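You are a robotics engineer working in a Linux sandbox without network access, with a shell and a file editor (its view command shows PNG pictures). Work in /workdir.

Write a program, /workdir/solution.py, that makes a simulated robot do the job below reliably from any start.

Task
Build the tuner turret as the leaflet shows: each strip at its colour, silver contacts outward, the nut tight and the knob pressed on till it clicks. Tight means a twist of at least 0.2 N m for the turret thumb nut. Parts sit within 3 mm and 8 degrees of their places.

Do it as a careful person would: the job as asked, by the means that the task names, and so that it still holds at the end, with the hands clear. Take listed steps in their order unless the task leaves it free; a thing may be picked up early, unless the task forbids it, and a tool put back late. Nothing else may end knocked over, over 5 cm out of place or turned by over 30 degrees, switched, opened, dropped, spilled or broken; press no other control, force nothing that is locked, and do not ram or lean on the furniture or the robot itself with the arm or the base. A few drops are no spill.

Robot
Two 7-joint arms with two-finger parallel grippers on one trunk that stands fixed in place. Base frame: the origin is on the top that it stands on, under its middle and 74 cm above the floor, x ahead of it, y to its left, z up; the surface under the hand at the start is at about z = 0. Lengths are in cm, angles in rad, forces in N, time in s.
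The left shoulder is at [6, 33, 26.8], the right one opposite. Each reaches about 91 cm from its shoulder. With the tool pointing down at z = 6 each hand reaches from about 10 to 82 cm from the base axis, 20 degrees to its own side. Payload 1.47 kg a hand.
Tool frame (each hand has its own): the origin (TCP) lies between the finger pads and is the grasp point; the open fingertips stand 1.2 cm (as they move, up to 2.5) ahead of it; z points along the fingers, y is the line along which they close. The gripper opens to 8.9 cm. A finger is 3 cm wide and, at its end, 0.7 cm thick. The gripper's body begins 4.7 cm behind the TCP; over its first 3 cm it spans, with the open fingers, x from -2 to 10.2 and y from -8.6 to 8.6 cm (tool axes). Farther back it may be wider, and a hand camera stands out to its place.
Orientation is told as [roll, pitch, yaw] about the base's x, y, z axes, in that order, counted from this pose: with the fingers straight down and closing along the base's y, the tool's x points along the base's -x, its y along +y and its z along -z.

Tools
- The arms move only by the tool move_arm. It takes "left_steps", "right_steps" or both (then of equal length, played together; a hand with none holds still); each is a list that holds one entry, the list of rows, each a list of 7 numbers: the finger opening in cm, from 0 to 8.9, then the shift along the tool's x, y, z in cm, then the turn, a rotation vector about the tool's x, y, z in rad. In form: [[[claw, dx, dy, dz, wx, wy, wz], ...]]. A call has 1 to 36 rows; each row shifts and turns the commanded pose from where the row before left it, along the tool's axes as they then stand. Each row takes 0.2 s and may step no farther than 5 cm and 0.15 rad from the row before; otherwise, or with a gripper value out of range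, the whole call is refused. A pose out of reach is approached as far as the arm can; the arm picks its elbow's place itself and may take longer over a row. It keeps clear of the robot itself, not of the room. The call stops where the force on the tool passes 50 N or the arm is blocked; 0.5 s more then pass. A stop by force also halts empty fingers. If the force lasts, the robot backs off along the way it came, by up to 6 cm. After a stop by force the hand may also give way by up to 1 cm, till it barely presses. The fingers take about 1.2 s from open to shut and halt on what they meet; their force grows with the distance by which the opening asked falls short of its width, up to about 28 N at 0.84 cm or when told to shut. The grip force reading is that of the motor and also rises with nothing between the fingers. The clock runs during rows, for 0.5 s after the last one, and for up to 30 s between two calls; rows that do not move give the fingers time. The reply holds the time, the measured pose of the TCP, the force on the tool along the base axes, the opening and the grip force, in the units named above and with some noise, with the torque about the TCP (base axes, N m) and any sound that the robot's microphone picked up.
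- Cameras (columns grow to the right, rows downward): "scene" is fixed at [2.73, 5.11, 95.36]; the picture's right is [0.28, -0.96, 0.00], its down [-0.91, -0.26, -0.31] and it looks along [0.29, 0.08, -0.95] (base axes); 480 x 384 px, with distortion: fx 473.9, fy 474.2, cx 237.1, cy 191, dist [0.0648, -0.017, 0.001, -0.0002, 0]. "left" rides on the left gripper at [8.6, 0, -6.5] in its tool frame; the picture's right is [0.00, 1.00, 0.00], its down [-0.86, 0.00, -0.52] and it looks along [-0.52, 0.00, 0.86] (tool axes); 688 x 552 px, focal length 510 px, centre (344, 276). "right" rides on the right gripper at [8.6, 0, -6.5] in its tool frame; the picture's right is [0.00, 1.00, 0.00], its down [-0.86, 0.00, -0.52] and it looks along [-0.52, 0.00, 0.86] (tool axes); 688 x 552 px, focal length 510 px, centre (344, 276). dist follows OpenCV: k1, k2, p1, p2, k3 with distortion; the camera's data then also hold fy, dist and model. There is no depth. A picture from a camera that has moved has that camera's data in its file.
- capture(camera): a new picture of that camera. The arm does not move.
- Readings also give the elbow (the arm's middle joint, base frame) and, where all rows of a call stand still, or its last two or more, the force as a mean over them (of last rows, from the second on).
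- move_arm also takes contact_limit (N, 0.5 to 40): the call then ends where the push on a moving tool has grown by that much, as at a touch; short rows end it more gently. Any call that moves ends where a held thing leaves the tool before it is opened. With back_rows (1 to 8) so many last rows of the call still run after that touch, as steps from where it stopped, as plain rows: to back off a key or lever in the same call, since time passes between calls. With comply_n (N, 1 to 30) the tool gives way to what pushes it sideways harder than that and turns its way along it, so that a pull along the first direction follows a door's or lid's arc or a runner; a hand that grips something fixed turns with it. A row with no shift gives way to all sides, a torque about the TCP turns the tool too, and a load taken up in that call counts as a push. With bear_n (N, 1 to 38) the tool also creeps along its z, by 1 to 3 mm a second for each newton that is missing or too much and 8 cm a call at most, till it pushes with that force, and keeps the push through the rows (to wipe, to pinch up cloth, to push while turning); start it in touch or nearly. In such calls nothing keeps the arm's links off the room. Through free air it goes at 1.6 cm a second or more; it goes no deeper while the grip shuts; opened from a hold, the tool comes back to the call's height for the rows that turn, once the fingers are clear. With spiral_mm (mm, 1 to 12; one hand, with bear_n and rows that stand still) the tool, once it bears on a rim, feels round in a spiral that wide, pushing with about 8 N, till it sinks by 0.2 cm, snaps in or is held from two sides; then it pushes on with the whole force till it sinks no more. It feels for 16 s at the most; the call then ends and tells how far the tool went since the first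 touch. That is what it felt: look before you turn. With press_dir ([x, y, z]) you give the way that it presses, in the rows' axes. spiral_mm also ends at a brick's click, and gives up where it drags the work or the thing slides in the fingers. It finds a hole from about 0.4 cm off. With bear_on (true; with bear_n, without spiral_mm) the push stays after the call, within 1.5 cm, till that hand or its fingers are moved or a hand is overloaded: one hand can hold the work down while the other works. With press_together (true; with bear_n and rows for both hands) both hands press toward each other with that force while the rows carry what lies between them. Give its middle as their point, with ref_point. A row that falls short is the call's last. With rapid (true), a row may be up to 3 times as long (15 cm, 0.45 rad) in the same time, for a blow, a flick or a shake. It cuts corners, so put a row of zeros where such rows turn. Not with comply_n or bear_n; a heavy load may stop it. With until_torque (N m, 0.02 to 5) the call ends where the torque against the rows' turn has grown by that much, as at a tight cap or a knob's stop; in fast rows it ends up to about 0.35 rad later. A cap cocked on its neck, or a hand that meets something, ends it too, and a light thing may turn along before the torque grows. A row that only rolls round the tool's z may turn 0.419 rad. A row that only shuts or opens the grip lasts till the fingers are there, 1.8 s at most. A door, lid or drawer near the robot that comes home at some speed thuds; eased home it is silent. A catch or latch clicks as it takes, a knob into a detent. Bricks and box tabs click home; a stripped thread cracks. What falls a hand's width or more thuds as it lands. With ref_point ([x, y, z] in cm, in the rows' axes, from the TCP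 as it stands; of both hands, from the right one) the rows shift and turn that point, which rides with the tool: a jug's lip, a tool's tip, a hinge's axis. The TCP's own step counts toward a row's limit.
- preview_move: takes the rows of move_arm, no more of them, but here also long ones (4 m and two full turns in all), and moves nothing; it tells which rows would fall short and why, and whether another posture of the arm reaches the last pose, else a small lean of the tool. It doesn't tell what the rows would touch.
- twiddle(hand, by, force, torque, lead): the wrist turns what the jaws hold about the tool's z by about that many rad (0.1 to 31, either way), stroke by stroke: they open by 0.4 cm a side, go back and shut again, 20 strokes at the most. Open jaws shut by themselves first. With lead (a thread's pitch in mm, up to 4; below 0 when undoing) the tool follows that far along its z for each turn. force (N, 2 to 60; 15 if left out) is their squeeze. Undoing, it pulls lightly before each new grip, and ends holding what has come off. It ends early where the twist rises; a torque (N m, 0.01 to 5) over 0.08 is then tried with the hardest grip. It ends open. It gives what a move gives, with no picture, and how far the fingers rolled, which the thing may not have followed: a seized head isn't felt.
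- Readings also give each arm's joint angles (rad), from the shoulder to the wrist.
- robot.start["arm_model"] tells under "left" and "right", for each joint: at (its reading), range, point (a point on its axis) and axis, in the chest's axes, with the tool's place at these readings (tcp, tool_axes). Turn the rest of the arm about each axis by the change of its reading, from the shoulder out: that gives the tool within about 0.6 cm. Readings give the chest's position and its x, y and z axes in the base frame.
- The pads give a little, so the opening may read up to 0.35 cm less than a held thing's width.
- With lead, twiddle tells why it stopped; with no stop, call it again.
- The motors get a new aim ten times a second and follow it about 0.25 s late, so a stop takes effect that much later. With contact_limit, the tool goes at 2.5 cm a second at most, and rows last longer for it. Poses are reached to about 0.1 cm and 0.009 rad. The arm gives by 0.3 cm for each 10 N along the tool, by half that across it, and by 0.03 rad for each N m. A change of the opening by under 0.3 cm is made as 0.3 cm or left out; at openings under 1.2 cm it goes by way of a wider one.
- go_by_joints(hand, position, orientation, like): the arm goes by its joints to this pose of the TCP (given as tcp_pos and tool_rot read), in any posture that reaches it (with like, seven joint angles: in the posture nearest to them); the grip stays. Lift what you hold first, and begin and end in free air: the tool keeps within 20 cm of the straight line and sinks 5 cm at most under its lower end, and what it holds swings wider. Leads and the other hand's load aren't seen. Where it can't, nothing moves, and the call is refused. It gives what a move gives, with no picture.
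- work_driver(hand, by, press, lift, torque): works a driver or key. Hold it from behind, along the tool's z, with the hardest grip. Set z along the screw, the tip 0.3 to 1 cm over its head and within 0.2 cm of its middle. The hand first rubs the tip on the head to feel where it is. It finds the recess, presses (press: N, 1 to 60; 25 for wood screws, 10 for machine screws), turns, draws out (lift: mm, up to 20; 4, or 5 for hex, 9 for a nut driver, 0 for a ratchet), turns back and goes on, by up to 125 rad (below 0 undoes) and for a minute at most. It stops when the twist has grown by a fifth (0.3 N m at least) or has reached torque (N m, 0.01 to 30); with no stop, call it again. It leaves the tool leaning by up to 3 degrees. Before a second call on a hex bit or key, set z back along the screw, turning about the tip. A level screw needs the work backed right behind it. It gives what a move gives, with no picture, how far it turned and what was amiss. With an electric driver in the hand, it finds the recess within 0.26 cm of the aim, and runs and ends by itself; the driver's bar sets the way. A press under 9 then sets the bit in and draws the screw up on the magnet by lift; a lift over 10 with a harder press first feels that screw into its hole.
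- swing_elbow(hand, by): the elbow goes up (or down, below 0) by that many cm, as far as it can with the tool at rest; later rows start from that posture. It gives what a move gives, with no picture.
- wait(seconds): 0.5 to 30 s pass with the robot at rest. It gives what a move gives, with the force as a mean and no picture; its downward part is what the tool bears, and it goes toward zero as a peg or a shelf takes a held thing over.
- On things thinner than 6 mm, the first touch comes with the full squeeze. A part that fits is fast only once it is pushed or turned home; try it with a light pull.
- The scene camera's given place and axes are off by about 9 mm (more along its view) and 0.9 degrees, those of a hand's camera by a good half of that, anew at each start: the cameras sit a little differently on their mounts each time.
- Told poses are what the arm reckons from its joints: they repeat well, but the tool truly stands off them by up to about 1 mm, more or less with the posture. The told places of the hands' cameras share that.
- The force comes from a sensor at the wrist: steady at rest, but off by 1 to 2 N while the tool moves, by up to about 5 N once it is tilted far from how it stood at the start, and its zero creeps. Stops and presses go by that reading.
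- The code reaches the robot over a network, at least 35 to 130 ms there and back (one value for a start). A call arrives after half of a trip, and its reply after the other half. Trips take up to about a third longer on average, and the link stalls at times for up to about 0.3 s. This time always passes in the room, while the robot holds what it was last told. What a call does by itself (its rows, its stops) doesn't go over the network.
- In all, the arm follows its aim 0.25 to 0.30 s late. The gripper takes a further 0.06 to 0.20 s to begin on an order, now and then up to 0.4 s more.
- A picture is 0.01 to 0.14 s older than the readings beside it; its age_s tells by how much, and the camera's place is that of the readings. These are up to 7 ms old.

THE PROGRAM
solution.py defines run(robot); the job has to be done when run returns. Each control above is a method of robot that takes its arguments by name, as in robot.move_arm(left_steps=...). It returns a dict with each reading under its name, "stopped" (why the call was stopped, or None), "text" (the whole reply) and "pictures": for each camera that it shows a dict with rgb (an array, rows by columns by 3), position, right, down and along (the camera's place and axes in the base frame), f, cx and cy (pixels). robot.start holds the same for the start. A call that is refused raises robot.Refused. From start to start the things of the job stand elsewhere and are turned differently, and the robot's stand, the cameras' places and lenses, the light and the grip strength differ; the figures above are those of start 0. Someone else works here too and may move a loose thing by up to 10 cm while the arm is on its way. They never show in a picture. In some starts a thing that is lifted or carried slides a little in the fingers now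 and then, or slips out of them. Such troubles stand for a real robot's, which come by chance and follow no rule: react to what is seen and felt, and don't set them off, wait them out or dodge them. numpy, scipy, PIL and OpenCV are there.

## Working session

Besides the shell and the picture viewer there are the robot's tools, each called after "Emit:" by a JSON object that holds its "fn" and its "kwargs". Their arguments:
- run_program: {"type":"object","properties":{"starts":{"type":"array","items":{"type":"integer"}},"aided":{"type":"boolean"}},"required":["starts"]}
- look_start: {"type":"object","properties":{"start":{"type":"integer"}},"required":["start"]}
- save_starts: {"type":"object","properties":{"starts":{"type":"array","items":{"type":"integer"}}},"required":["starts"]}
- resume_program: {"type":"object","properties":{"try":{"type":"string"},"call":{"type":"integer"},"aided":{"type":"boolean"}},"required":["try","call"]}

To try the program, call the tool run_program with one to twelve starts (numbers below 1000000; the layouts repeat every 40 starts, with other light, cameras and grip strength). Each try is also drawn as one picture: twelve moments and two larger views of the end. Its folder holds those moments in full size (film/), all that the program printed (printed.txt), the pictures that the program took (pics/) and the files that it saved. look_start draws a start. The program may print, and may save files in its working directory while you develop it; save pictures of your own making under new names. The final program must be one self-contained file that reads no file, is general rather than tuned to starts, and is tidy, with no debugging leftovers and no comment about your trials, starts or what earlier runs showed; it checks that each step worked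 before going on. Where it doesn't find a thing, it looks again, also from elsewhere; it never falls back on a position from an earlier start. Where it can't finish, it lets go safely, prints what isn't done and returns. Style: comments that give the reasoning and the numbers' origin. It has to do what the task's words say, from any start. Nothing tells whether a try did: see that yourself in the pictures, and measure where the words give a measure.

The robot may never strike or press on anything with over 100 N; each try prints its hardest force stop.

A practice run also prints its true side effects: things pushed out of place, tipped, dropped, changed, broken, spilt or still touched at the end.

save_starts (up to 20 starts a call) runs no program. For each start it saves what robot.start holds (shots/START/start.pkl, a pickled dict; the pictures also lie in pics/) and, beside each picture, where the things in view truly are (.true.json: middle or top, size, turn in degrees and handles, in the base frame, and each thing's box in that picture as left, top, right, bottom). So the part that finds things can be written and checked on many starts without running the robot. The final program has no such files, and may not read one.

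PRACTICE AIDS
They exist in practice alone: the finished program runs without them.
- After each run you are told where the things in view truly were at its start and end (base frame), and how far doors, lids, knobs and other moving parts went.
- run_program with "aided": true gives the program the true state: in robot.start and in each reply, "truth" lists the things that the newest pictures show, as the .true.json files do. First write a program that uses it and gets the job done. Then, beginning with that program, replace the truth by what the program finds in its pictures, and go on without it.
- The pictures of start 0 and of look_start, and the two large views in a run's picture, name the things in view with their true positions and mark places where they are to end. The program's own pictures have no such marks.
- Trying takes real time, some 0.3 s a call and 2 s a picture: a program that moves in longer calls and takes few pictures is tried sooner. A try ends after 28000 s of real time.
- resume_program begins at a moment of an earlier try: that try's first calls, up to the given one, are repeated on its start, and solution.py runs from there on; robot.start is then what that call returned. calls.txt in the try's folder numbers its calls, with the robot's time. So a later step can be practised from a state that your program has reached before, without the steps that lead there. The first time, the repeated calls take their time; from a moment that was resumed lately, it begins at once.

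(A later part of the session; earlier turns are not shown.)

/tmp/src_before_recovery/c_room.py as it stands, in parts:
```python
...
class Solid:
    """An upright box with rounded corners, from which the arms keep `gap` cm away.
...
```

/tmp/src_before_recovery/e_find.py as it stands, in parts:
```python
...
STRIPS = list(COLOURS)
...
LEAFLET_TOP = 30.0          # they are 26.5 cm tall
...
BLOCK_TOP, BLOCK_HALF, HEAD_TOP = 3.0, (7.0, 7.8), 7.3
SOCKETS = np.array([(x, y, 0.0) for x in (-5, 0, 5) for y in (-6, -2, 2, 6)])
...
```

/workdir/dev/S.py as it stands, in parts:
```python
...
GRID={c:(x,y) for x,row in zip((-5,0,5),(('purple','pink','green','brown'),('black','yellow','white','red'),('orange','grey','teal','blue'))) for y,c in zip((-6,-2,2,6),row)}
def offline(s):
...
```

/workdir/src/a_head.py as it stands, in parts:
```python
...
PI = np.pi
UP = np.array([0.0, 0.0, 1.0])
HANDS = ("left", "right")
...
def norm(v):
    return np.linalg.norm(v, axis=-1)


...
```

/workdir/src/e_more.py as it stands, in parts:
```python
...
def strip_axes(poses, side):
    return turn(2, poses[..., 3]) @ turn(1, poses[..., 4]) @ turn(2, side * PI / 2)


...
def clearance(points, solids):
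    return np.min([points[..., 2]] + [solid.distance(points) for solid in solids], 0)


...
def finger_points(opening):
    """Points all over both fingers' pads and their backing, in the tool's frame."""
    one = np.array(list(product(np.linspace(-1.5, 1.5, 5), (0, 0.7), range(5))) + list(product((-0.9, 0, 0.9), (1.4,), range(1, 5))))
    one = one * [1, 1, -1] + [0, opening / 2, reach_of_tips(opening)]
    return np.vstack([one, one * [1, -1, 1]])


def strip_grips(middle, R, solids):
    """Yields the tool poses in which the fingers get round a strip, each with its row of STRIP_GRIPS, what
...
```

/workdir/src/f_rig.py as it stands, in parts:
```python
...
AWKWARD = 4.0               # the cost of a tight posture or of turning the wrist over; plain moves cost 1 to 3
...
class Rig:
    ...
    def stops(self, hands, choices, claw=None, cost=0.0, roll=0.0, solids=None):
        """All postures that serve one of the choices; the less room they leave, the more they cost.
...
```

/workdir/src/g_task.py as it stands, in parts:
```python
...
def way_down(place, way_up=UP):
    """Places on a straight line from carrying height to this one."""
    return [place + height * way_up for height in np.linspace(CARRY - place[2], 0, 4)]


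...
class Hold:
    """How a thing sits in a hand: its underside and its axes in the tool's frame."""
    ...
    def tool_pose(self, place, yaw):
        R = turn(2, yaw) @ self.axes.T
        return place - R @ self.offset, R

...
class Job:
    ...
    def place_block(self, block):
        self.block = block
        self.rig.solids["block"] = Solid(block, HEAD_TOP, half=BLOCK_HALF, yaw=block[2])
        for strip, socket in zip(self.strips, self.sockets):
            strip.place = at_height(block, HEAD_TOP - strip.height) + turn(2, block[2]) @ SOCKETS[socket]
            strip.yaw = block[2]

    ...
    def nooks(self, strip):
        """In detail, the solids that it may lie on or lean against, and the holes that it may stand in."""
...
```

```bash
cd /workdir && cat > /tmp/d.py <<'EOF'
exec(open('/workdir/dev/S.py').read())
import time
for s in range(int(sys.argv[1]),40,2):
    job=offline(s); rig=job.rig
    job.sockets=[int(norm(SOCKETS[:,:2]-GRID[c]).argmin()) for c in STRIPS]; job.place_block(job.block)
    rig.solids['base']=Solid(job.drum,1.4,half=(6.8,6.8),yaw=job.drum[2])
    rig.solids['leaf']=Solid(job.drum[:2]+[35,0]+np.array([8,0]),LEAFLET_TOP,half=(15,22),lean=0.42,gap=1.0)
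    out=[]
    for slot in (0,2,6):
        strip=job.strips[slot]; solids,holes=job.nooks(strip); holes=[h for h in holes if h.rim==BLOCK_TOP]
        for side in (0,1):
            pose=np.array([33,-10,0.6,-PI/2,PI/2]); R=strip_axes(pose,side); ok=set()
            for tool,grip,lack,skew in strip_grips(pose[:3],R,[Solid((33,-10),-1)]):
                slant=np.arccos(-tool[1][:,2]@R[:,2]); under=R[:,2]@tool[1][:,0]<0
                if grip<2 and not skew and slant<(1.1 if under else 1.35):
                    hold=Hold(strip,None,tool,(pose[:3]-3.4*R[:,2],R))
                    ch={}
                    for k,h in enumerate(holes):
                        p,A=hold.tool_pose(h.place+1.2*UP,h.yaw)
                        if clearance(p+np.vstack([finger_points(1.2),finger_points(2.2)])@A.T,solids).min()>0.2:
                            ch[k]=[hold.tool_pose(q,h.yaw) for q in way_down(h.place+1.2*UP)]
                    for hand in HANDS:
                        if any(e.cost<AWKWARD for e in rig.stops([hand],ch,2.2,solids=solids)): ok.add(f"{hand[0].upper()}{np.degrees(slant):.0f}{'u' if under else ''}")
            out.append(','.join(sorted(ok)) or '---')
    print(s,job.block.round(1),' | '.join(out),flush=True)
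EOF
(timeout 570 python /tmp/d.py 0 > /tmp/d0.txt & timeout 570 python /tmp/d.py 1 > /tmp/d1.txt; wait); cat /tmp/d0.txt /tmp/d1.txt | sort -n | cut -c1-220
```

```text
0 [26.  29.9 -3.6] L45,L45u,L60,L60u,R45,R45u,R60,R60u | L45,L45u,L60,L60u,L75,R45,R45u,R60,R60u | L45,L45u,L60,L60u,R45,R45u,R60,R60u | L45,L45u,L60,L60u,L75,R45,R45u,R60,R60u | L45,L45u,L60,L60u,L75,R45,R45u,R60,R60u,R
1 [28.1 25.1 -2.8] L45,L45u,L60,L60u,R45,R45u,R60,R60u | L45,L45u,L60,L60u,L75,R45,R45u,R60,R60u,R75 | L45,L45u,L60,L60u,R45,R45u,R60,R60u | L45,L45u,L60,L60u,L75,R45,R45u,R60,R60u,R75 | L45,L45u,L60,L60u,R45,R45u,R60,R6
2 [26.7 45.3 -3.2] L45,L45u,L60,L60u | L45 | L45,L45u,L60,L60u,L75 | L45,R45 | L45,L45u,L60,L60u,L75 | L45,L45u,R45,R45u,R60
3 [31.  23.9 -3.1] L45,L45u,R45,R45u | L45,L45u,L60,L60u,L75,R45,R45u,R60,R60u,R75 | L45,L45u,L60,R45,R45u | L45,L45u,L60,L60u,L75,R45,R45u,R60,R60u,R75 | L45,L45u,L60,R45,R45u,R60,R60u,R75 | L45,L45u,L60,L60u,L75,R45,R4
4 [31.3 49.3 -3.5] L45,L45u,L60,L60u | L45,R45 | L45,L45u,L60,L60u,L75 | L45,L45u,R45,R45u | L45,L45u,L60,L60u,L75 | L45,L45u,R45,R45u,R60
5 [24.8 30.2 -3.2] L45,L45u,L60,L60u,R45,R45u,R60,R60u | L45,R45 | L45,L45u,L60,L60u,R45,R45u,R60,R60u | L45,L45u,R45,R45u | L45,L45u,L60,L60u,L75,R45,R45u,R60,R60u | L45,L45u,L60,L60u,R45,R45u,R60,R60u
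6 [21.6 48.1 -3.7] L45,L45u,L60,L60u,R60,R60u | L45 | L45,L45u,L60,L60u,R60,R60u | L45 | L45,L45u,L60,L60u,L75,R60,R60u | L45,L45u
7 [22.8 28.  -3.1] L45,L45u,L60,L60u,R45,R45u,R60,R60u | --- | L45,L45u,L60,L60u,R45,R45u,R60,R60u | L45,L45u,R45,R45u | L45,L45u,L60,L60u,L75,R45,R45u,R60,R60u | L45,L45u,L60,L60u,R45,R45u,R60,R60u
8 [24.3 27.4 -3.1] L45,L45u,L60,L60u,R45,R45u | --- | L45,L45u,L60,L60u,R45,R45u | L45,L45u,R45,R45u | L45,L45u,L60,L60u,L75,R45,R45u,R60 | L45,L45u,R45,R45u,R60
9 [33.2 37.7 -3.6] L45,L45u,L60,L60u | L45 | L45,L45u,L60,L60u | L45,L45u,R45,R45u | L45,L45u,L60,L60u,L75,R45,R45u,R60 | L45,L45u,L60,R45,R45u,R60
10 [25.6 22.4 -3.5] L45,L45u,L60,L60u,R45,R45u,R60,R60u | L45 | L45,L45u,L60,L60u,R45,R45u,R60,R60u | L45,L45u,R45,R45u | L45,L45u,L60,L60u,L75,R45,R45u,R60,R60u,R75 | L45,L45u,L60,L60u,R45,R45u,R60,R60u
11 [28.8 29.9 -3.1] L45,L45u,L60,L60u | L45,R45 | L45,L45u,L60,L60u | L45,L45u,R45,R45u | L45,L45u,L60,L60u,L75,R45,R45u | L45,L45u,L60,R45,R45u,R60
12 [27.5 30.9 -2.9] L45,L45u,L60,L60u | L45,L60,R45,R60 | L45,L45u,L60,L60u | L45,L45u,L60,R45,R45u,R60 | L45,L45u,L60,L60u | L45,L45u,L60,R45,R45u,R60
13 [22.9 44.9 -3.1] L45,L45u,L60,L60u | L45 | L45,L45u,L60,L60u,L75 | L45,L45u,R45 | L45,L45u,L60,L60u,L75 | L45,L45u,R45
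14 [24.4 27.1 -3.3] L45,L45u,L60,L60u,R45,R45u,R60,R60u | --- | L45,L45u,L60,L60u,R45,R45u,R60,R60u | L45,L45u,R45,R45u | L45,L45u,L60,L60u,L75,R45,R45u,R60,R60u,R75 | L45,L45u,L60,L60u,L75,R45,R45u,R60,R60u,R75
15 [26.7 28.3 -3. ] L45,L45u,L60,L60u | --- | L45,L45u,L60,L60u | L45,L45u,R45,R45u | L45,L45u,L60,L60u,L75,R45,R45u | L45,L45u,R45,R45u,R60
16 [29.7 23.5 -3.1] L45,L45u,R45,R45u,R60,R60u | L45,L45u,L60,L60u,L75,R45,R45u,R60,R60u,R75 | L45,L45u,L60,R45,R45u,R60,R60u | L45,L45u,L60,L60u,L75,R45,R45u,R60,R60u,R75 | L45,L45u,L60,R45,R45u,R60,R60u,R75 | L45,L45u,
17 [24.8 21.9 -3.4] L45,L45u,L60,L60u,R45,R45u,R60,R60u | --- | L45,L45u,L60,L60u,R45,R45u,R60,R60u | L45,L45u,R45,R45u | L45,L45u,L60,L60u,L75,R45,R45u,R60,R60u,R75 | L45,L45u,L60,R45,R45u,R60
18 [30.5 27.7 -2.9] L45,L45u,L60,L60u,R60,R60u | L45,L45u,L60,L60u,R45,R45u,R60,R60u | L45,L45u,L60,L60u,R60,R60u | L45,L45u,L60,L60u,R45,R45u,R60,R60u | L45,L45u,L60,L60u,R45,R45u,R60,R60u,R75 | L45,L45u,L60,L60u,R45,R4
19 [22.2 26.8 -3.3] L45,L45u,L60,L60u,R45,R45u,R60,R60u | L45,L45u,L60,L60u,R45,R45u,R60,R60u | L45,L45u,L60,L60u,R45,R45u,R60,R60u | L45,L45u,R45,R45u | L45,L45u,L60,L60u,L75,R45,R45u,R60,R60u,R75 | L45,L45u,L60,L60u,R4
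20 [25.1 23.6 -3.4] L45,L45u,L60,L60u,R45,R45u,R60,R60u | --- | L45,L45u,L60,L60u,R45,R45u,R60,R60u | L45,L45u,R45,R45u | L45,L45u,L60,L60u,L75,R45,R45u,R60,R60u,R75 | L45,L45u,R45,R45u,R60
21 [24.6 20.2 -3.2] L45,L45u,L60,L60u,R45,R45u,R60,R60u | --- | L45,L45u,L60,L60u,R45,R45u,R60,R60u | L45,R45 | L45,L45u,L60,L60u,L75,R45,R45u,R60,R60u | L45,L45u,L60,R45,R45u,R60
22 [26.4 23.8 -2.9] L45,L45u,L60,L60u,R45,R45u,R60,R60u | L45,L45u,L60,L60u,R45,R45u,R60,R60u | L45,L45u,L60,L60u,R45,R45u,R60,R60u | L45,L45u,L60,L60u,R45,R45u,R60,R60u | L45,L45u,L60,L60u,R45,R45u,R60,R60u | L45,L45u,L
23 [23.1 25.2 -3.1] L45u,L60,L60u,R45,R45u,R60,R60u | --- | L45,L45u,L60,L60u,R45,R45u,R60,R60u | L45,R45 | L45,L45u,L60,L60u,L75,R45,R45u,R60,R60u,R75 | L45,L45u,R45,R45u,R60
24 [30.6 28.9 -3.5] L45,L45u,L60,L60u,R45,R45u,R60,R60u | L45,R45 | L45,L45u,L60,L60u,R45,R45u,R60,R60u | L45,L45u,R45,R45u | L45,L45u,L60,L60u,R45,R45u,R60,R60u | L45,L45u,L60,R45,R45u,R60
25 [24.5 35.6 -2.6] L45,L45u,L60u | L45,L45u,L60,L75,R45,R45u,R60,R75 | L45,L45u,L60,L60u | L45,L45u,L60,L75,R45,R45u,R60,R75 | L45,L45u,L60,L60u | L45,L45u,L60,L75,R45,R45u,R60,R75
26 [25.8 26.6 -3.2] L45,L45u,L60,L60u,R45,R45u,R60,R60u | --- | L45,L45u,L60,L60u,R45,R45u,R60,R60u | L45,L45u,R45,R45u | L45,L45u,L60,L60u,L75,R45,R45u,R60,R60u,R75 | L45,L45u,R45,R45u,R60
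27 [22.2 28.  -3.5] L45,L45u,L60,L60u,R45,R45u,R60,R60u | L45,L45u,L60,R45,R45u,R60 | L45,L45u,L60,L60u,R45,R45u,R60,R60u | L45,L45u,L60,R45,R45u,R60 | L45,L45u,L60,L60u,L75,R45,R45u,R60,R60u,R75 | L45,L45u,L60,L60u,R45,
28 [34.4 27.9 -3.1] L45,L45u | L45,L45u,L60,L60u,R45,R45u,R60,R60u | L45,L45u,L60 | L45,L45u,L60,L60u,R45,R45u,R60,R60u | L45,L45u,L60 | L45,L45u,L60,L60u,R45,R45u,R60,R60u
29 [26.6 34.2 -3.2] L45,L45u,L60,L60u | L45,R45 | L45,L45u,L60,L60u | L45,L45u,R45,R45u | L45,L45u,L60,L60u | L45,L45u,L60,R45,R45u,R60
30 [31.4 30.  -3.6] L45,L45u,L60,L60u,R45,R45u,R60,R60u | L45,L60,R45,R60 | L45,L45u,L60,L60u,R45,R45u,R60,R60u | L45,L45u,L60,R45,R45u,R60 | L45,L45u,L60,L60u,L75,R45,R45u,R60,R60u,R75 | L45,L45u,L60,L60u,L75,R45,R45u,R
31 [22.4 29.  -2.9] L45,L45u,L60,L60u | --- | L45,L45u,L60,L60u | L45,L45u,R45,R45u | L45,L45u,L60,L60u,L75,R45,R45u | L45,L45u,R45,R45u
32 [28.6 28.  -2.7] L45,L45u,L60,L60u,R45,R45u,R60,R60u | L45,L45u,L60,L60u,L75,R45,R45u,R60,R60u,R75 | L45,L45u,L60,L60u,R45,R45u,R60,R60u | L45,L45u,L60,L60u,L75,R45,R45u,R60,R60u,R75 | L45,L45u,L60,L60u,R45,R45u,R60,R
33 [20.1 53.7 -3.5] L45,L45u,L60,L60u | L45 | L45,L45u,L60,L60u,L75 | L45 | L45,L45u,L60,L60u,L75 | L45,L45u
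34 [29.8 29.9 -3.2] L45,L45u,L60,L60u | L45 | L45,L45u,L60,L60u | L45,L45u,R45,R45u | L45,L45u,L60,L60u,R45,R45u,R60 | L45,L45u,L60,R45,R45u,R60
35 [17.7 48.8 -3.1] L45,L45u,L60,L60u | L45 | L45,L45u,L60,L60u,L75 | L45 | L45,L45u,L60,L60u,L75 | L45,L45u,R45
36 [26.2 28.8 -3.3] L45,L45u,L60,L60u,R45,R45u,R60,R60u | L45 | L45,L45u,L60,L60u,R45,R45u,R60,R60u | L45,L45u,R45,R45u | L45,L45u,L60,L60u,L75,R45,R45u,R60,R60u,R75 | L45,L45u,L60,L60u,R45,R45u,R60,R60u
37 [15.2 51.1 -3. ] L45,L45u,L60,L60u | L45 | L45,L45u,L60,L60u,L75 | L45 | L45,L45u,L60,L60u,L75 | L45,L45u,R45
38 [24.3 44.3 -2.6] L45,L45u,L60,L60u | L45,L45u,L60,L60u,L75,R45,R45u,R60,R60u,R75 | L45,L45u,L60,L60u | L45,L45u,L60,L60u,L75,R45,R45u,R60,R60u,R75 | L45,L45u,L60,L60u,L75 | L45,L45u,L60,L60u,L75,R45,R45u,R60,R60u,R75
39 [23.1 25.4 -3.2] L45,L45u,L60,L60u,R45,R45u,R60,R60u | --- | L45,L45u,L60,L60u,R45,R45u,R60,R60u | L45,R45 | L45,L45u,L60,L60u,L75,R45,R45u,R60,R60u,R75 | L45,L45u,R45,R45u,R60
```

```bash
cd /workdir && ls && wc -l src/* dev/* && cat src/a_head.py src/g_task.py
```

```text
dev
log.txt
pics
runs
shots
solution.py
src
start0
viz
     66 src/a_head.py
    113 src/b_arm.py
    163 src/c_room.py
    216 src/d_view.py
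    384 src/e_find.py
    191 src/e_more.py
    220 src/f_rig.py
    608 src/g_task.py
     55 dev/S.py
      0 dev/__pycache__
      4 dev/build.py
     44 dev/carve.py
     24 dev/carve2.py
     10 dev/crop.py
     47 dev/hooks.py
    318 dev/layouts.pkl
     19 dev/layouts.py
    111 dev/lib.py
     23 dev/m_drum.py
     22 dev/maps.py
     16 dev/mont.py
      0 dev/mount0R.pkl
     20 dev/par_drum.pkl
      5 dev/rep.sh
      8 dev/sub.py
     10 dev/tile.py
     76 dev/vis.py
   7733 dev/vox.pkl
     41 dev/x_collect.py
     36 dev/x_drop.py
     25 dev/x_probe.py
     43 dev/x_stand.py
      6 dev/x_survey.py
  10657 totalwc: dev/__pycache__: Is a directory
```

```bash
cd /workdir && cat src/a_head.py src/b_arm.py src/c_room.py
```

```text
from collections import namedtuple
from functools import cached_property
from itertools import chain, islice, product

import cv2
import numpy as np
from scipy.ndimage import maximum_filter
from scipy.optimize import least_squares, linear_sum_assignment
from scipy.spatial.transform import Rotation
from scipy.special import expit

PI = np.pi
UP = np.array([0.0, 0.0, 1.0])
HANDS = ("left", "right")


def other_hand(hand):
    return HANDS[1 - HANDS.index(hand)]


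def turn(axis, angle):
    """Rotation matrices about base axis 0, 1 or 2, for one angle or an array of them."""
    angle = np.asarray(angle, float)
    i, j = (axis + 1) % 3, (axis + 2) % 3
    R = np.zeros(angle.shape + (3, 3))
    R[..., axis, axis] = 1
    R[..., i, i] = R[..., j, j] = np.cos(angle)
    R[..., j, i] = np.sin(angle)
    R[..., i, j] = -np.sin(angle)
    return R


def rotation(vector):
    return cv2.Rodrigues(np.asarray(vector, float))[0]


def rotation_vector(R):
    return Rotation.from_matrix(R).as_rotvec()


def wrap(angle, period=2 * PI):
    return (angle + period / 2) % period - period / 2


def heading(angle):
    return np.array([np.cos(angle), np.sin(angle), 0.0])


def at_height(place, z):
    return np.array([place[0], place[1], z], float)


def norm(v):
    return np.linalg.norm(v, axis=-1)


TOOL_DOWN = np.diag([-1.0, 1.0, -1.0])      # the tool's axes at roll = pitch = yaw = 0


def tool_axes(yaw, pitch=0.0, roll=0.0):
    """The tool's axes; the camera then rides on the side that faces away from `yaw`."""
    return turn(2, yaw) @ turn(1, pitch) @ turn(0, roll) @ TOOL_DOWN


def tool_angles(R):
    return Rotation.from_matrix(R @ TOOL_DOWN).as_euler("xyz")
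# ---------------------------------------------------------------------------------------------
# The arms: kinematics and shape. The lengths are those of robot.start["arm_model"]. The arms
# are mirror images; one chain serves both if the left one's joints 1, 3, 5 and 7 change their sign.
# ---------------------------------------------------------------------------------------------

SHOULDER = {"left": np.array([6.0, 33.0, 26.8]), "right": np.array([6.0, -33.0, 26.8])}
SIGN = {"left": np.array([-1, 1, -1, 1, -1, 1, -1]), "right": np.ones(7)}
UPPER_ARM = np.array([5.25, 0.0, 29.3])
FOREARM = np.array([-7.75, 0.0, 34.25])
WRIST = np.array([-7.6, 0.0, 24.7])
FLANGE = np.diag([-1.0, -1.0, 1.0])
JOINT_LOW = np.array([-3.054, -2.025, -3.054, -0.052, -3.054, -1.658, -3.054])
JOINT_HIGH = np.array([3.054, 2.059, 3.054, 3.159, 3.054, 3.107, 3.054])


def link_frames(hand, q):
    """Origins (n, 7, 3) and axes (n, 7, 3, 3) of links 1 to 6 and of the tool, for n postures."""
    q = np.atleast_2d(q)
    axes, R = [], np.eye(3)
    for joint in range(7):
        R = R @ turn(1 if joint % 2 else 2, q[:, joint])
        axes.append(R)
    shoulder = np.broadcast_to(SHOULDER[hand], (len(q), 3))
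    elbow = shoulder + axes[2] @ UPPER_ARM
    wrist = elbow + axes[3] @ FOREARM
    axes[6] = axes[6] @ FLANGE
    origins = [shoulder, shoulder, shoulder, elbow, wrist, wrist, wrist + axes[5] @ WRIST]
    return np.stack(origins, 1), np.stack(axes, 1)


def tool_pose(hand, q):
    origins, axes = link_frames(hand, q)
    return origins[0, 6], axes[0, 6]


def postures(hand, place, R, rolls):
    """All postures that reach a tool pose with the last joint at one of the angles `rolls`."""
    R6 = R @ FLANGE @ turn(2, -rolls)
    reach = place - R6 @ WRIST - SHOULDER[hand]
    a, b = norm(UPPER_ARM), norm(FOREARM)
    bend = (norm(reach) ** 2 - a * a - b * b) / (2 * a * b)
    ok = np.abs(bend) < 1
    R6, reach, rolls = R6[ok], reach[ok], rolls[ok]
    q4 = np.arccos(bend[ok]) + np.arctan2(UPPER_ARM[0], UPPER_ARM[2]) - np.arctan2(FOREARM[0], FOREARM[2])
    # The elbow may swivel round the line from shoulder to wrist. Joint 5's axis has to stand
    # square to joint 6's, which leaves two places on that circle.
    line = turn(1, -q4) @ UPPER_ARM + FOREARM
    line /= norm(line)[:, None]
    u = reach / norm(reach)[:, None]
    across = R6[:, :, 1] - u * (R6[:, :, 1] * u).sum(1, keepdims=True)
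    cosine = -line[:, 2] * (R6[:, :, 1] * u).sum(1) / (line[:, 0] * norm(across) + 1e-12)
    across /= norm(across)[:, None] + 1e-12
    ok = np.abs(cosine) < 1
    sine = np.sqrt(np.clip(1 - cosine ** 2, 0, 1))
    found = []
    for side in (1, -1):
        v = cosine[:, None] * across + side * sine[:, None] * np.cross(u, across)
        z = line[:, 2:] * u + line[:, :1] * v
        x = line[:, :1] * u - line[:, 2:] * v
        R4 = np.stack([x, np.cross(z, x), z], 2)
        W = R4.transpose(0, 2, 1) @ R6
        q5, q6 = np.arctan2(-W[:, 0, 1], W[:, 1, 1]), np.arctan2(-W[:, 2, 0], W[:, 2, 2])
        S = R4 @ turn(1, -q4)
        for s in (1, -1):
            found.append(np.stack([np.arctan2(s * S[:, 1, 2], s * S[:, 0, 2]),
                                   s * np.arccos(np.clip(S[:, 2, 2], -1, 1)),
                                   np.arctan2(s * S[:, 2, 1], -s * S[:, 2, 0]), q4, q5, q6, rolls], 1)[ok])
    q = np.vstack(found)
    return q[((q > JOINT_LOW) & (q < JOINT_HIGH)).all(1)]


def _balls(link, *pieces):
    """Rows of (link, x, y, z, radius) that fill the capsules (start, end, radius) of one link."""
    rows = []
    for start, end, radius in pieces:
        n = int(np.ceil(norm(np.subtract(end, start)) / (0.8 * radius))) + 1
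        rows += [(link, *p, radius) for p in np.linspace(start, end, n)]
    return rows


# The left arm's links as balls in each link's own frame, measured in the cameras' pictures.
ARM_BALLS = np.array(
    _balls(0, ((0, 0, -12), (0, 0, 0), 4.9), ((0, -3.7, 0), (0, -7.5, 0), 5.2))
    + _balls(1, ((0, -7.5, 4), (0, -7.5, 11), 5.0), ((0, -3.7, 11.5), (0, 0, 12), 5.2))
    + _balls(2, ((0, 0, 16), (5.25, 0, 29.3), 4.9), ((5.25, 4, 29.3), (5.25, 8, 29.3), 4.8))
    + _balls(3, ((-2.5, 8, 3.2), (-7.75, 7.5, 9.7), 4.6), ((-7.75, 3.7, 10.2), (-7.75, 0, 10.7), 4.7),
             ((-7.75, 0, 14.7), (-7.75, 0, 18.7), 4.5))
    + _balls(4, ((0, 0, -11.5), (0, 0, -11.5), 4.4), ((0, 3.5, -9), (0, 6.5, -5.5), 3.3),
             ((0, 6, -2.7), (0, 6, -2.7), 3.5), ((0, -1, 0), (0, 5, 0), 4.3))
    + _balls(5, ((-3.8, 0, 0), (-7.6, 0, 0), 4.4), ((-7.6, 0, 3.2), (-7.6, 0, 9.5), 4.2)))


def reach_of_tips(opening):
    """How far the fingertips stand ahead of the TCP."""
    return np.interp(opening, [3, 6, 7.5, 8.9], [2.5, 2.15, 1.8, 1.2])


def hand_balls(opening):
    """Rows of (x, y, z, radius) in the tool's frame: housing, knuckles, fingers and camera."""
    w = opening / 2
    rows = [(-3.8, 0, -11, 2.2), (8.9, 0, -6.9, 2.3), (6, 0, -9.7, 1.5)]
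    for s in (1, -1):
        rows += [(0, 2 * s, -13, 3.3), (0, 2.6 * s, -9.5, 3.0), (0, s * (w / 2 + 3), -7, 2.3),
                 (0, s * (w + 2.3), -4.3, 2.3), (0, s * (w + 0.7), -1.5, 1.7), (0, s * (w + 0.4), 0.9, 1.6)]
    return np.array(rows)


def arm_balls(hand, q, tool_balls):
    """Centres (n, m, 3), radii (m) and link numbers (m) of the arm with this outline of its tool."""
    balls = np.vstack([ARM_BALLS * [1, 1, 1 if hand == "left" else -1, 1, 1], np.c_[np.full(len(tool_balls), 6), tool_balls]])
    link = balls[:, 0].astype(int)
    origins, axes = link_frames(hand, q)
    return origins[:, link] + np.einsum("nmij,mj->nmi", axes[:, link], balls[:, 1:4]), balls[:, 4], link
# ---------------------------------------------------------------------------------------------
# The room and the ways through it. The robot keeps clear of itself but not of the room, and its
# left elbow works a hand's width from a wall, so every posture and every way is checked here.
# ---------------------------------------------------------------------------------------------

MAST_BALLS = np.array(_balls(0, ((0, 0, 0), (0, 0, 2), 5.2), ((0, 0, 7), (0, 0, 7), 4.0),
                             ((-9, 0, 11), (3.5, 0, 11), 3.0), ((-1, 0, 14), (-16, 0, 72), 2.6),
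                             ((-12, 0, 80), (-12, 0, 80), 10.0)))[:, 1:]
TRAVEL_FLOOR = 17.5         # between places all of the hand stays above the 16.2 cm spindle
# The back wall stands 66 cm or more ahead, and no work lies farther than 50 cm; nor any to the
# right of the right arm's elbow.
FARTHEST, RIGHTMOST = 61.0, -80.0
JOINT_WEIGHT = np.array([1.0, 1.0, 0.8, 0.8, 0.5, 0.5, 0.3])
# Under way the robot's elbow strays up to 0.1 rad from the plan; the first counts of Space.margins allow for that.
UNDER_WAY = (2.5, 1.5, 0.0, 0.0, 1.0, 1.5, 1.5)
ROLLS = np.arange(-2.95, 2.95, 0.0125)


class Solid:
    """An upright box with rounded corners, from which the arms keep `gap` cm away.

    `lean` tips it backward by that much for each cm up."""

    def __init__(self, place, top, radius=0.0, half=(0.0, 0.0), yaw=0.0, lean=0.0, gap=0.3):
        self.place, self.top, self.radius, self.gap = at_height(place, 0), top, radius, gap
        self.half, self.axes, self.lean = np.array(half), turn(2, yaw), lean

    def distance(self, points):
        local = (points - self.place) @ self.axes
        local[..., 0] -= self.lean * local[..., 2]
        outside = np.abs(local[..., :2]) - self.half
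        aside = norm(np.maximum(outside, 0)) + np.minimum(outside.max(-1), 0) - self.radius
        aside /= np.hypot(1, self.lean)
        above = local[..., 2] - self.top
        return np.where((aside > 0) & (above > 0), np.hypot(aside, above), np.maximum(aside, above))


def column_balls(hand):
    """The column that an arm stands on, its foot and the sockets at its back."""
    x, y, _ = SHOULDER[hand]
    return np.array(_balls(0, ((x, y, 3), (x, y, 11), 5.2), ((x, y, -3), (x, y, -3), 7.5),
                           ((x - 7, y, 4), (x - 7, y, 7), 3.5)))[:, 1:]


def ball_gaps(centres, radii, others):
    """The least gap of each of n sets of balls to the fixed balls `others` (rows x, y, z, radius)."""
    square = (centres ** 2).sum(-1)[..., None] + (others[:, :3] ** 2).sum(-1) - 2 * centres @ others[:, :3].T
    return (np.sqrt(np.maximum(square, 0)) - radii[:, None] - others[:, 3]).min((1, 2))


class Space:
    """What one arm has to keep clear of while the other stands still."""

    def __init__(self, hand, tool_balls, other_balls, wall, solids):
        self.hand, self.tool_balls, self.wall, self.solids = hand, tool_balls, wall, solids
        self.other, self.column = other_balls, column_balls(hand)
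        link = np.r_[ARM_BALLS[:, 0], np.full(len(tool_balls), 6)]
        self.pairs = np.nonzero((link[None] - link[:, None] >= 3) | ((link[:, None] == 4) & (link[None] == 6)))
        # The robot refuses to bring its wrist within about 3 cm of its own upper arm, and its hand within 2.
        self.pair_gaps = np.where(link[self.pairs[0]] < 3, np.where(link[self.pairs[1]] < 6, 3.5, 2.2), 1.0)

    def margins(self, q, low=False):
        """For n postures, what there is to spare on each count; below 0 means too close, 3 is ample.

        `low` is for the straight moves down to the work, where the fingers go between things."""
        q = np.atleast_2d(q)
        centres, radii, link = arm_balls(self.hand, q, self.tool_balls)
        i, j = self.pairs
        outer = link >= 3
        bulky = outer & np.r_[np.ones(len(ARM_BALLS), bool), self.tool_balls[:, 2] < -3] if low else outer
        lowest = (centres[..., 2] - radii)[:, bulky].min(1)
        # The robot itself lifts an elbow that is less than about 16 cm over its shoulder.
        origins = link_frames(self.hand, q)[0] - SHOULDER[self.hand]
        elbow, line = origins[:, 3], origins[:, 4] / norm(origins[:, 4])[:, None]
        along = (elbow * line).sum(1)
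        highest = along * line[:, 2] + np.sqrt(np.maximum(0, (norm(elbow) ** 2 - along ** 2) * (1 - line[:, 2] ** 2)))
        to_wall = self.wall - centres[..., 1] - radii
        counts = [to_wall[:, link < 5].min(1) - 3.0, to_wall[:, link >= 5].min(1) - 1.5,
                  (np.minimum(FARTHEST - centres[..., 0], centres[..., 1] - RIGHTMOST) - radii).min(1),
                  (norm(centres[:, i] - centres[:, j]) - radii[i] - radii[j] - self.pair_gaps).min(1),
                  ball_gaps(centres[:, outer], radii[outer], np.vstack([self.column, MAST_BALLS])) - 1.0,
                  ball_gaps(centres[:, ~outer], radii[~outer], MAST_BALLS) - 2.0,
                  ball_gaps(centres, radii, self.other) - 2.5,
                  10 * (lowest - (1.0 if low else TRAVEL_FLOOR)),
                  15 * (np.minimum(q - JOINT_LOW, JOINT_HIGH - q).min(1) - 0.12),
                  15 * (2.6 - np.abs(q[:, 0] + q[:, 2])),       # the forearm never swings round behind the robot
                  elbow[:, 2] - np.minimum(16.0, highest - 2.0)]
        counts += [4 * ((s.distance(centres[:, bulky]) - radii[bulky]).min(1) - s.gap) for s in self.solids]
        return np.stack(counts, 1)

    def options(self, poses, roll=0.0):
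        """Postures for the first of these tool poses from which the hand can go straight on to the
        others and there turn its last joint by `roll`, with the least margin that each meets."""
        q = postures(self.hand, *poses[0], ROLLS)
        q = q[link_frames(self.hand, q)[0][:, 3, 2] > 28] if len(q) else q
        if not len(q):
            return q, np.zeros(0)
        q = q[np.unique(np.round(q / 0.2), axis=0, return_index=True)[1]]
        spare = self.margins(q, low=poses[0][0][2] < TRAVEL_FLOOR).min(1)
        q, spare = q[spare > -1], spare[spare > -1]
        now = q
        for place, R in poses[1:]:
            after = postures(self.hand, place, R, ROLLS)
            if not len(after) or not len(q):
                return q[:0], spare[:0]
            # In move_arm the joints change as little as they can.
            change = norm(after[None] - now[:, None])
            now = after[change.argmin(1)]
            spare = np.minimum(spare, np.minimum(self.margins(now, low=True).min(1), 10 * (1.0 - change.min(1))))
        for angle in np.arange(roll, 0, -0.4) if len(q) else ():
            spare = np.minimum(spare, self.margins(now + angle * np.eye(7)[6], low=True).min(1))
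        return q, spare

    def route(self, start, goal):
        """Postures that lead from start to goal by straight, clear lines of the joints, or None."""
        ends = self.margins([start, goal])
        wanted = np.r_[UNDER_WAY, np.zeros(ends.shape[1] - len(UNDER_WAY))]

        def reach(a, b):
            """The last clear posture on the line from a to b."""
            q = np.linspace(a, b, int(np.abs((b - a) * JOINT_WEIGHT).max() / 0.04) + 2)
            # From a tight end the room has to grow, by 2 cm for each rad.
            grown = ends + 2.0 * np.sign(wanted) * norm((q[:, None] - [start, goal]) * JOINT_WEIGHT)[..., None]
            clear = (self.margins(q) >= np.minimum(grown.min(1), wanted) - 0.15).all(1)
            return b if clear.all() else q[max(0, clear.argmin() - 2)]

        if reach(start, goal) is goal:
            return [start, goal]
        rng = np.random.default_rng(int(1000 * abs(start.sum())))
        trees = [[[start]], [[goal]]]           # two random trees; each node is its way from the root

        def grow(tree, aim):
            way = min(tree, key=lambda w: norm((w[-1] - aim) * JOINT_WEIGHT))
            end = reach(way[-1], aim)
            if end is aim or norm(end - way[-1]) > 0.1:
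                tree.append(way + [end])
                return tree[-1]
            return way

        for attempt in range(800):
            aim = start + (goal - start) * rng.uniform() + rng.normal(size=7) * min(1.5, 0.3 + attempt / 60)
            near, far = trees[attempt % 2], trees[1 - attempt % 2]
            first = grow(near, np.clip(aim, JOINT_LOW, JOINT_HIGH))
            second = grow(far, first[-1])
            if second[-1] is first[-1]:
                break
        else:
            return None
        way = first + second[-2::-1]
        way = way[::-1] if attempt % 2 else way
        for _ in range(40):                     # cut corners
            if len(way) < 3:
                break
            i, j = np.sort(rng.choice(len(way) - 1, 2, replace=False))
            a, b = (way[k] + (way[k + 1] - way[k]) * rng.choice([0, rng.uniform(), 1]) for k in (i, j))
            if norm(b - a) > 0.05 and reach(a, b) is b:
                way = way[:i + 1] + [a, b] + way[j + 1:]
                way = [q for k, q in enumerate(way) if k == 0 or norm(q - way[k - 1]) > 1e-9]
        short = [way[0]]
        while short[-1] is not way[-1]:         # and drop the stops that aren't needed
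            k = next(k for k, q in enumerate(way) if q is short[-1])
            short.append(next((q for q in way[:k + 1:-1] if reach(short[-1], q) is q), way[k + 1]))
        return short
```

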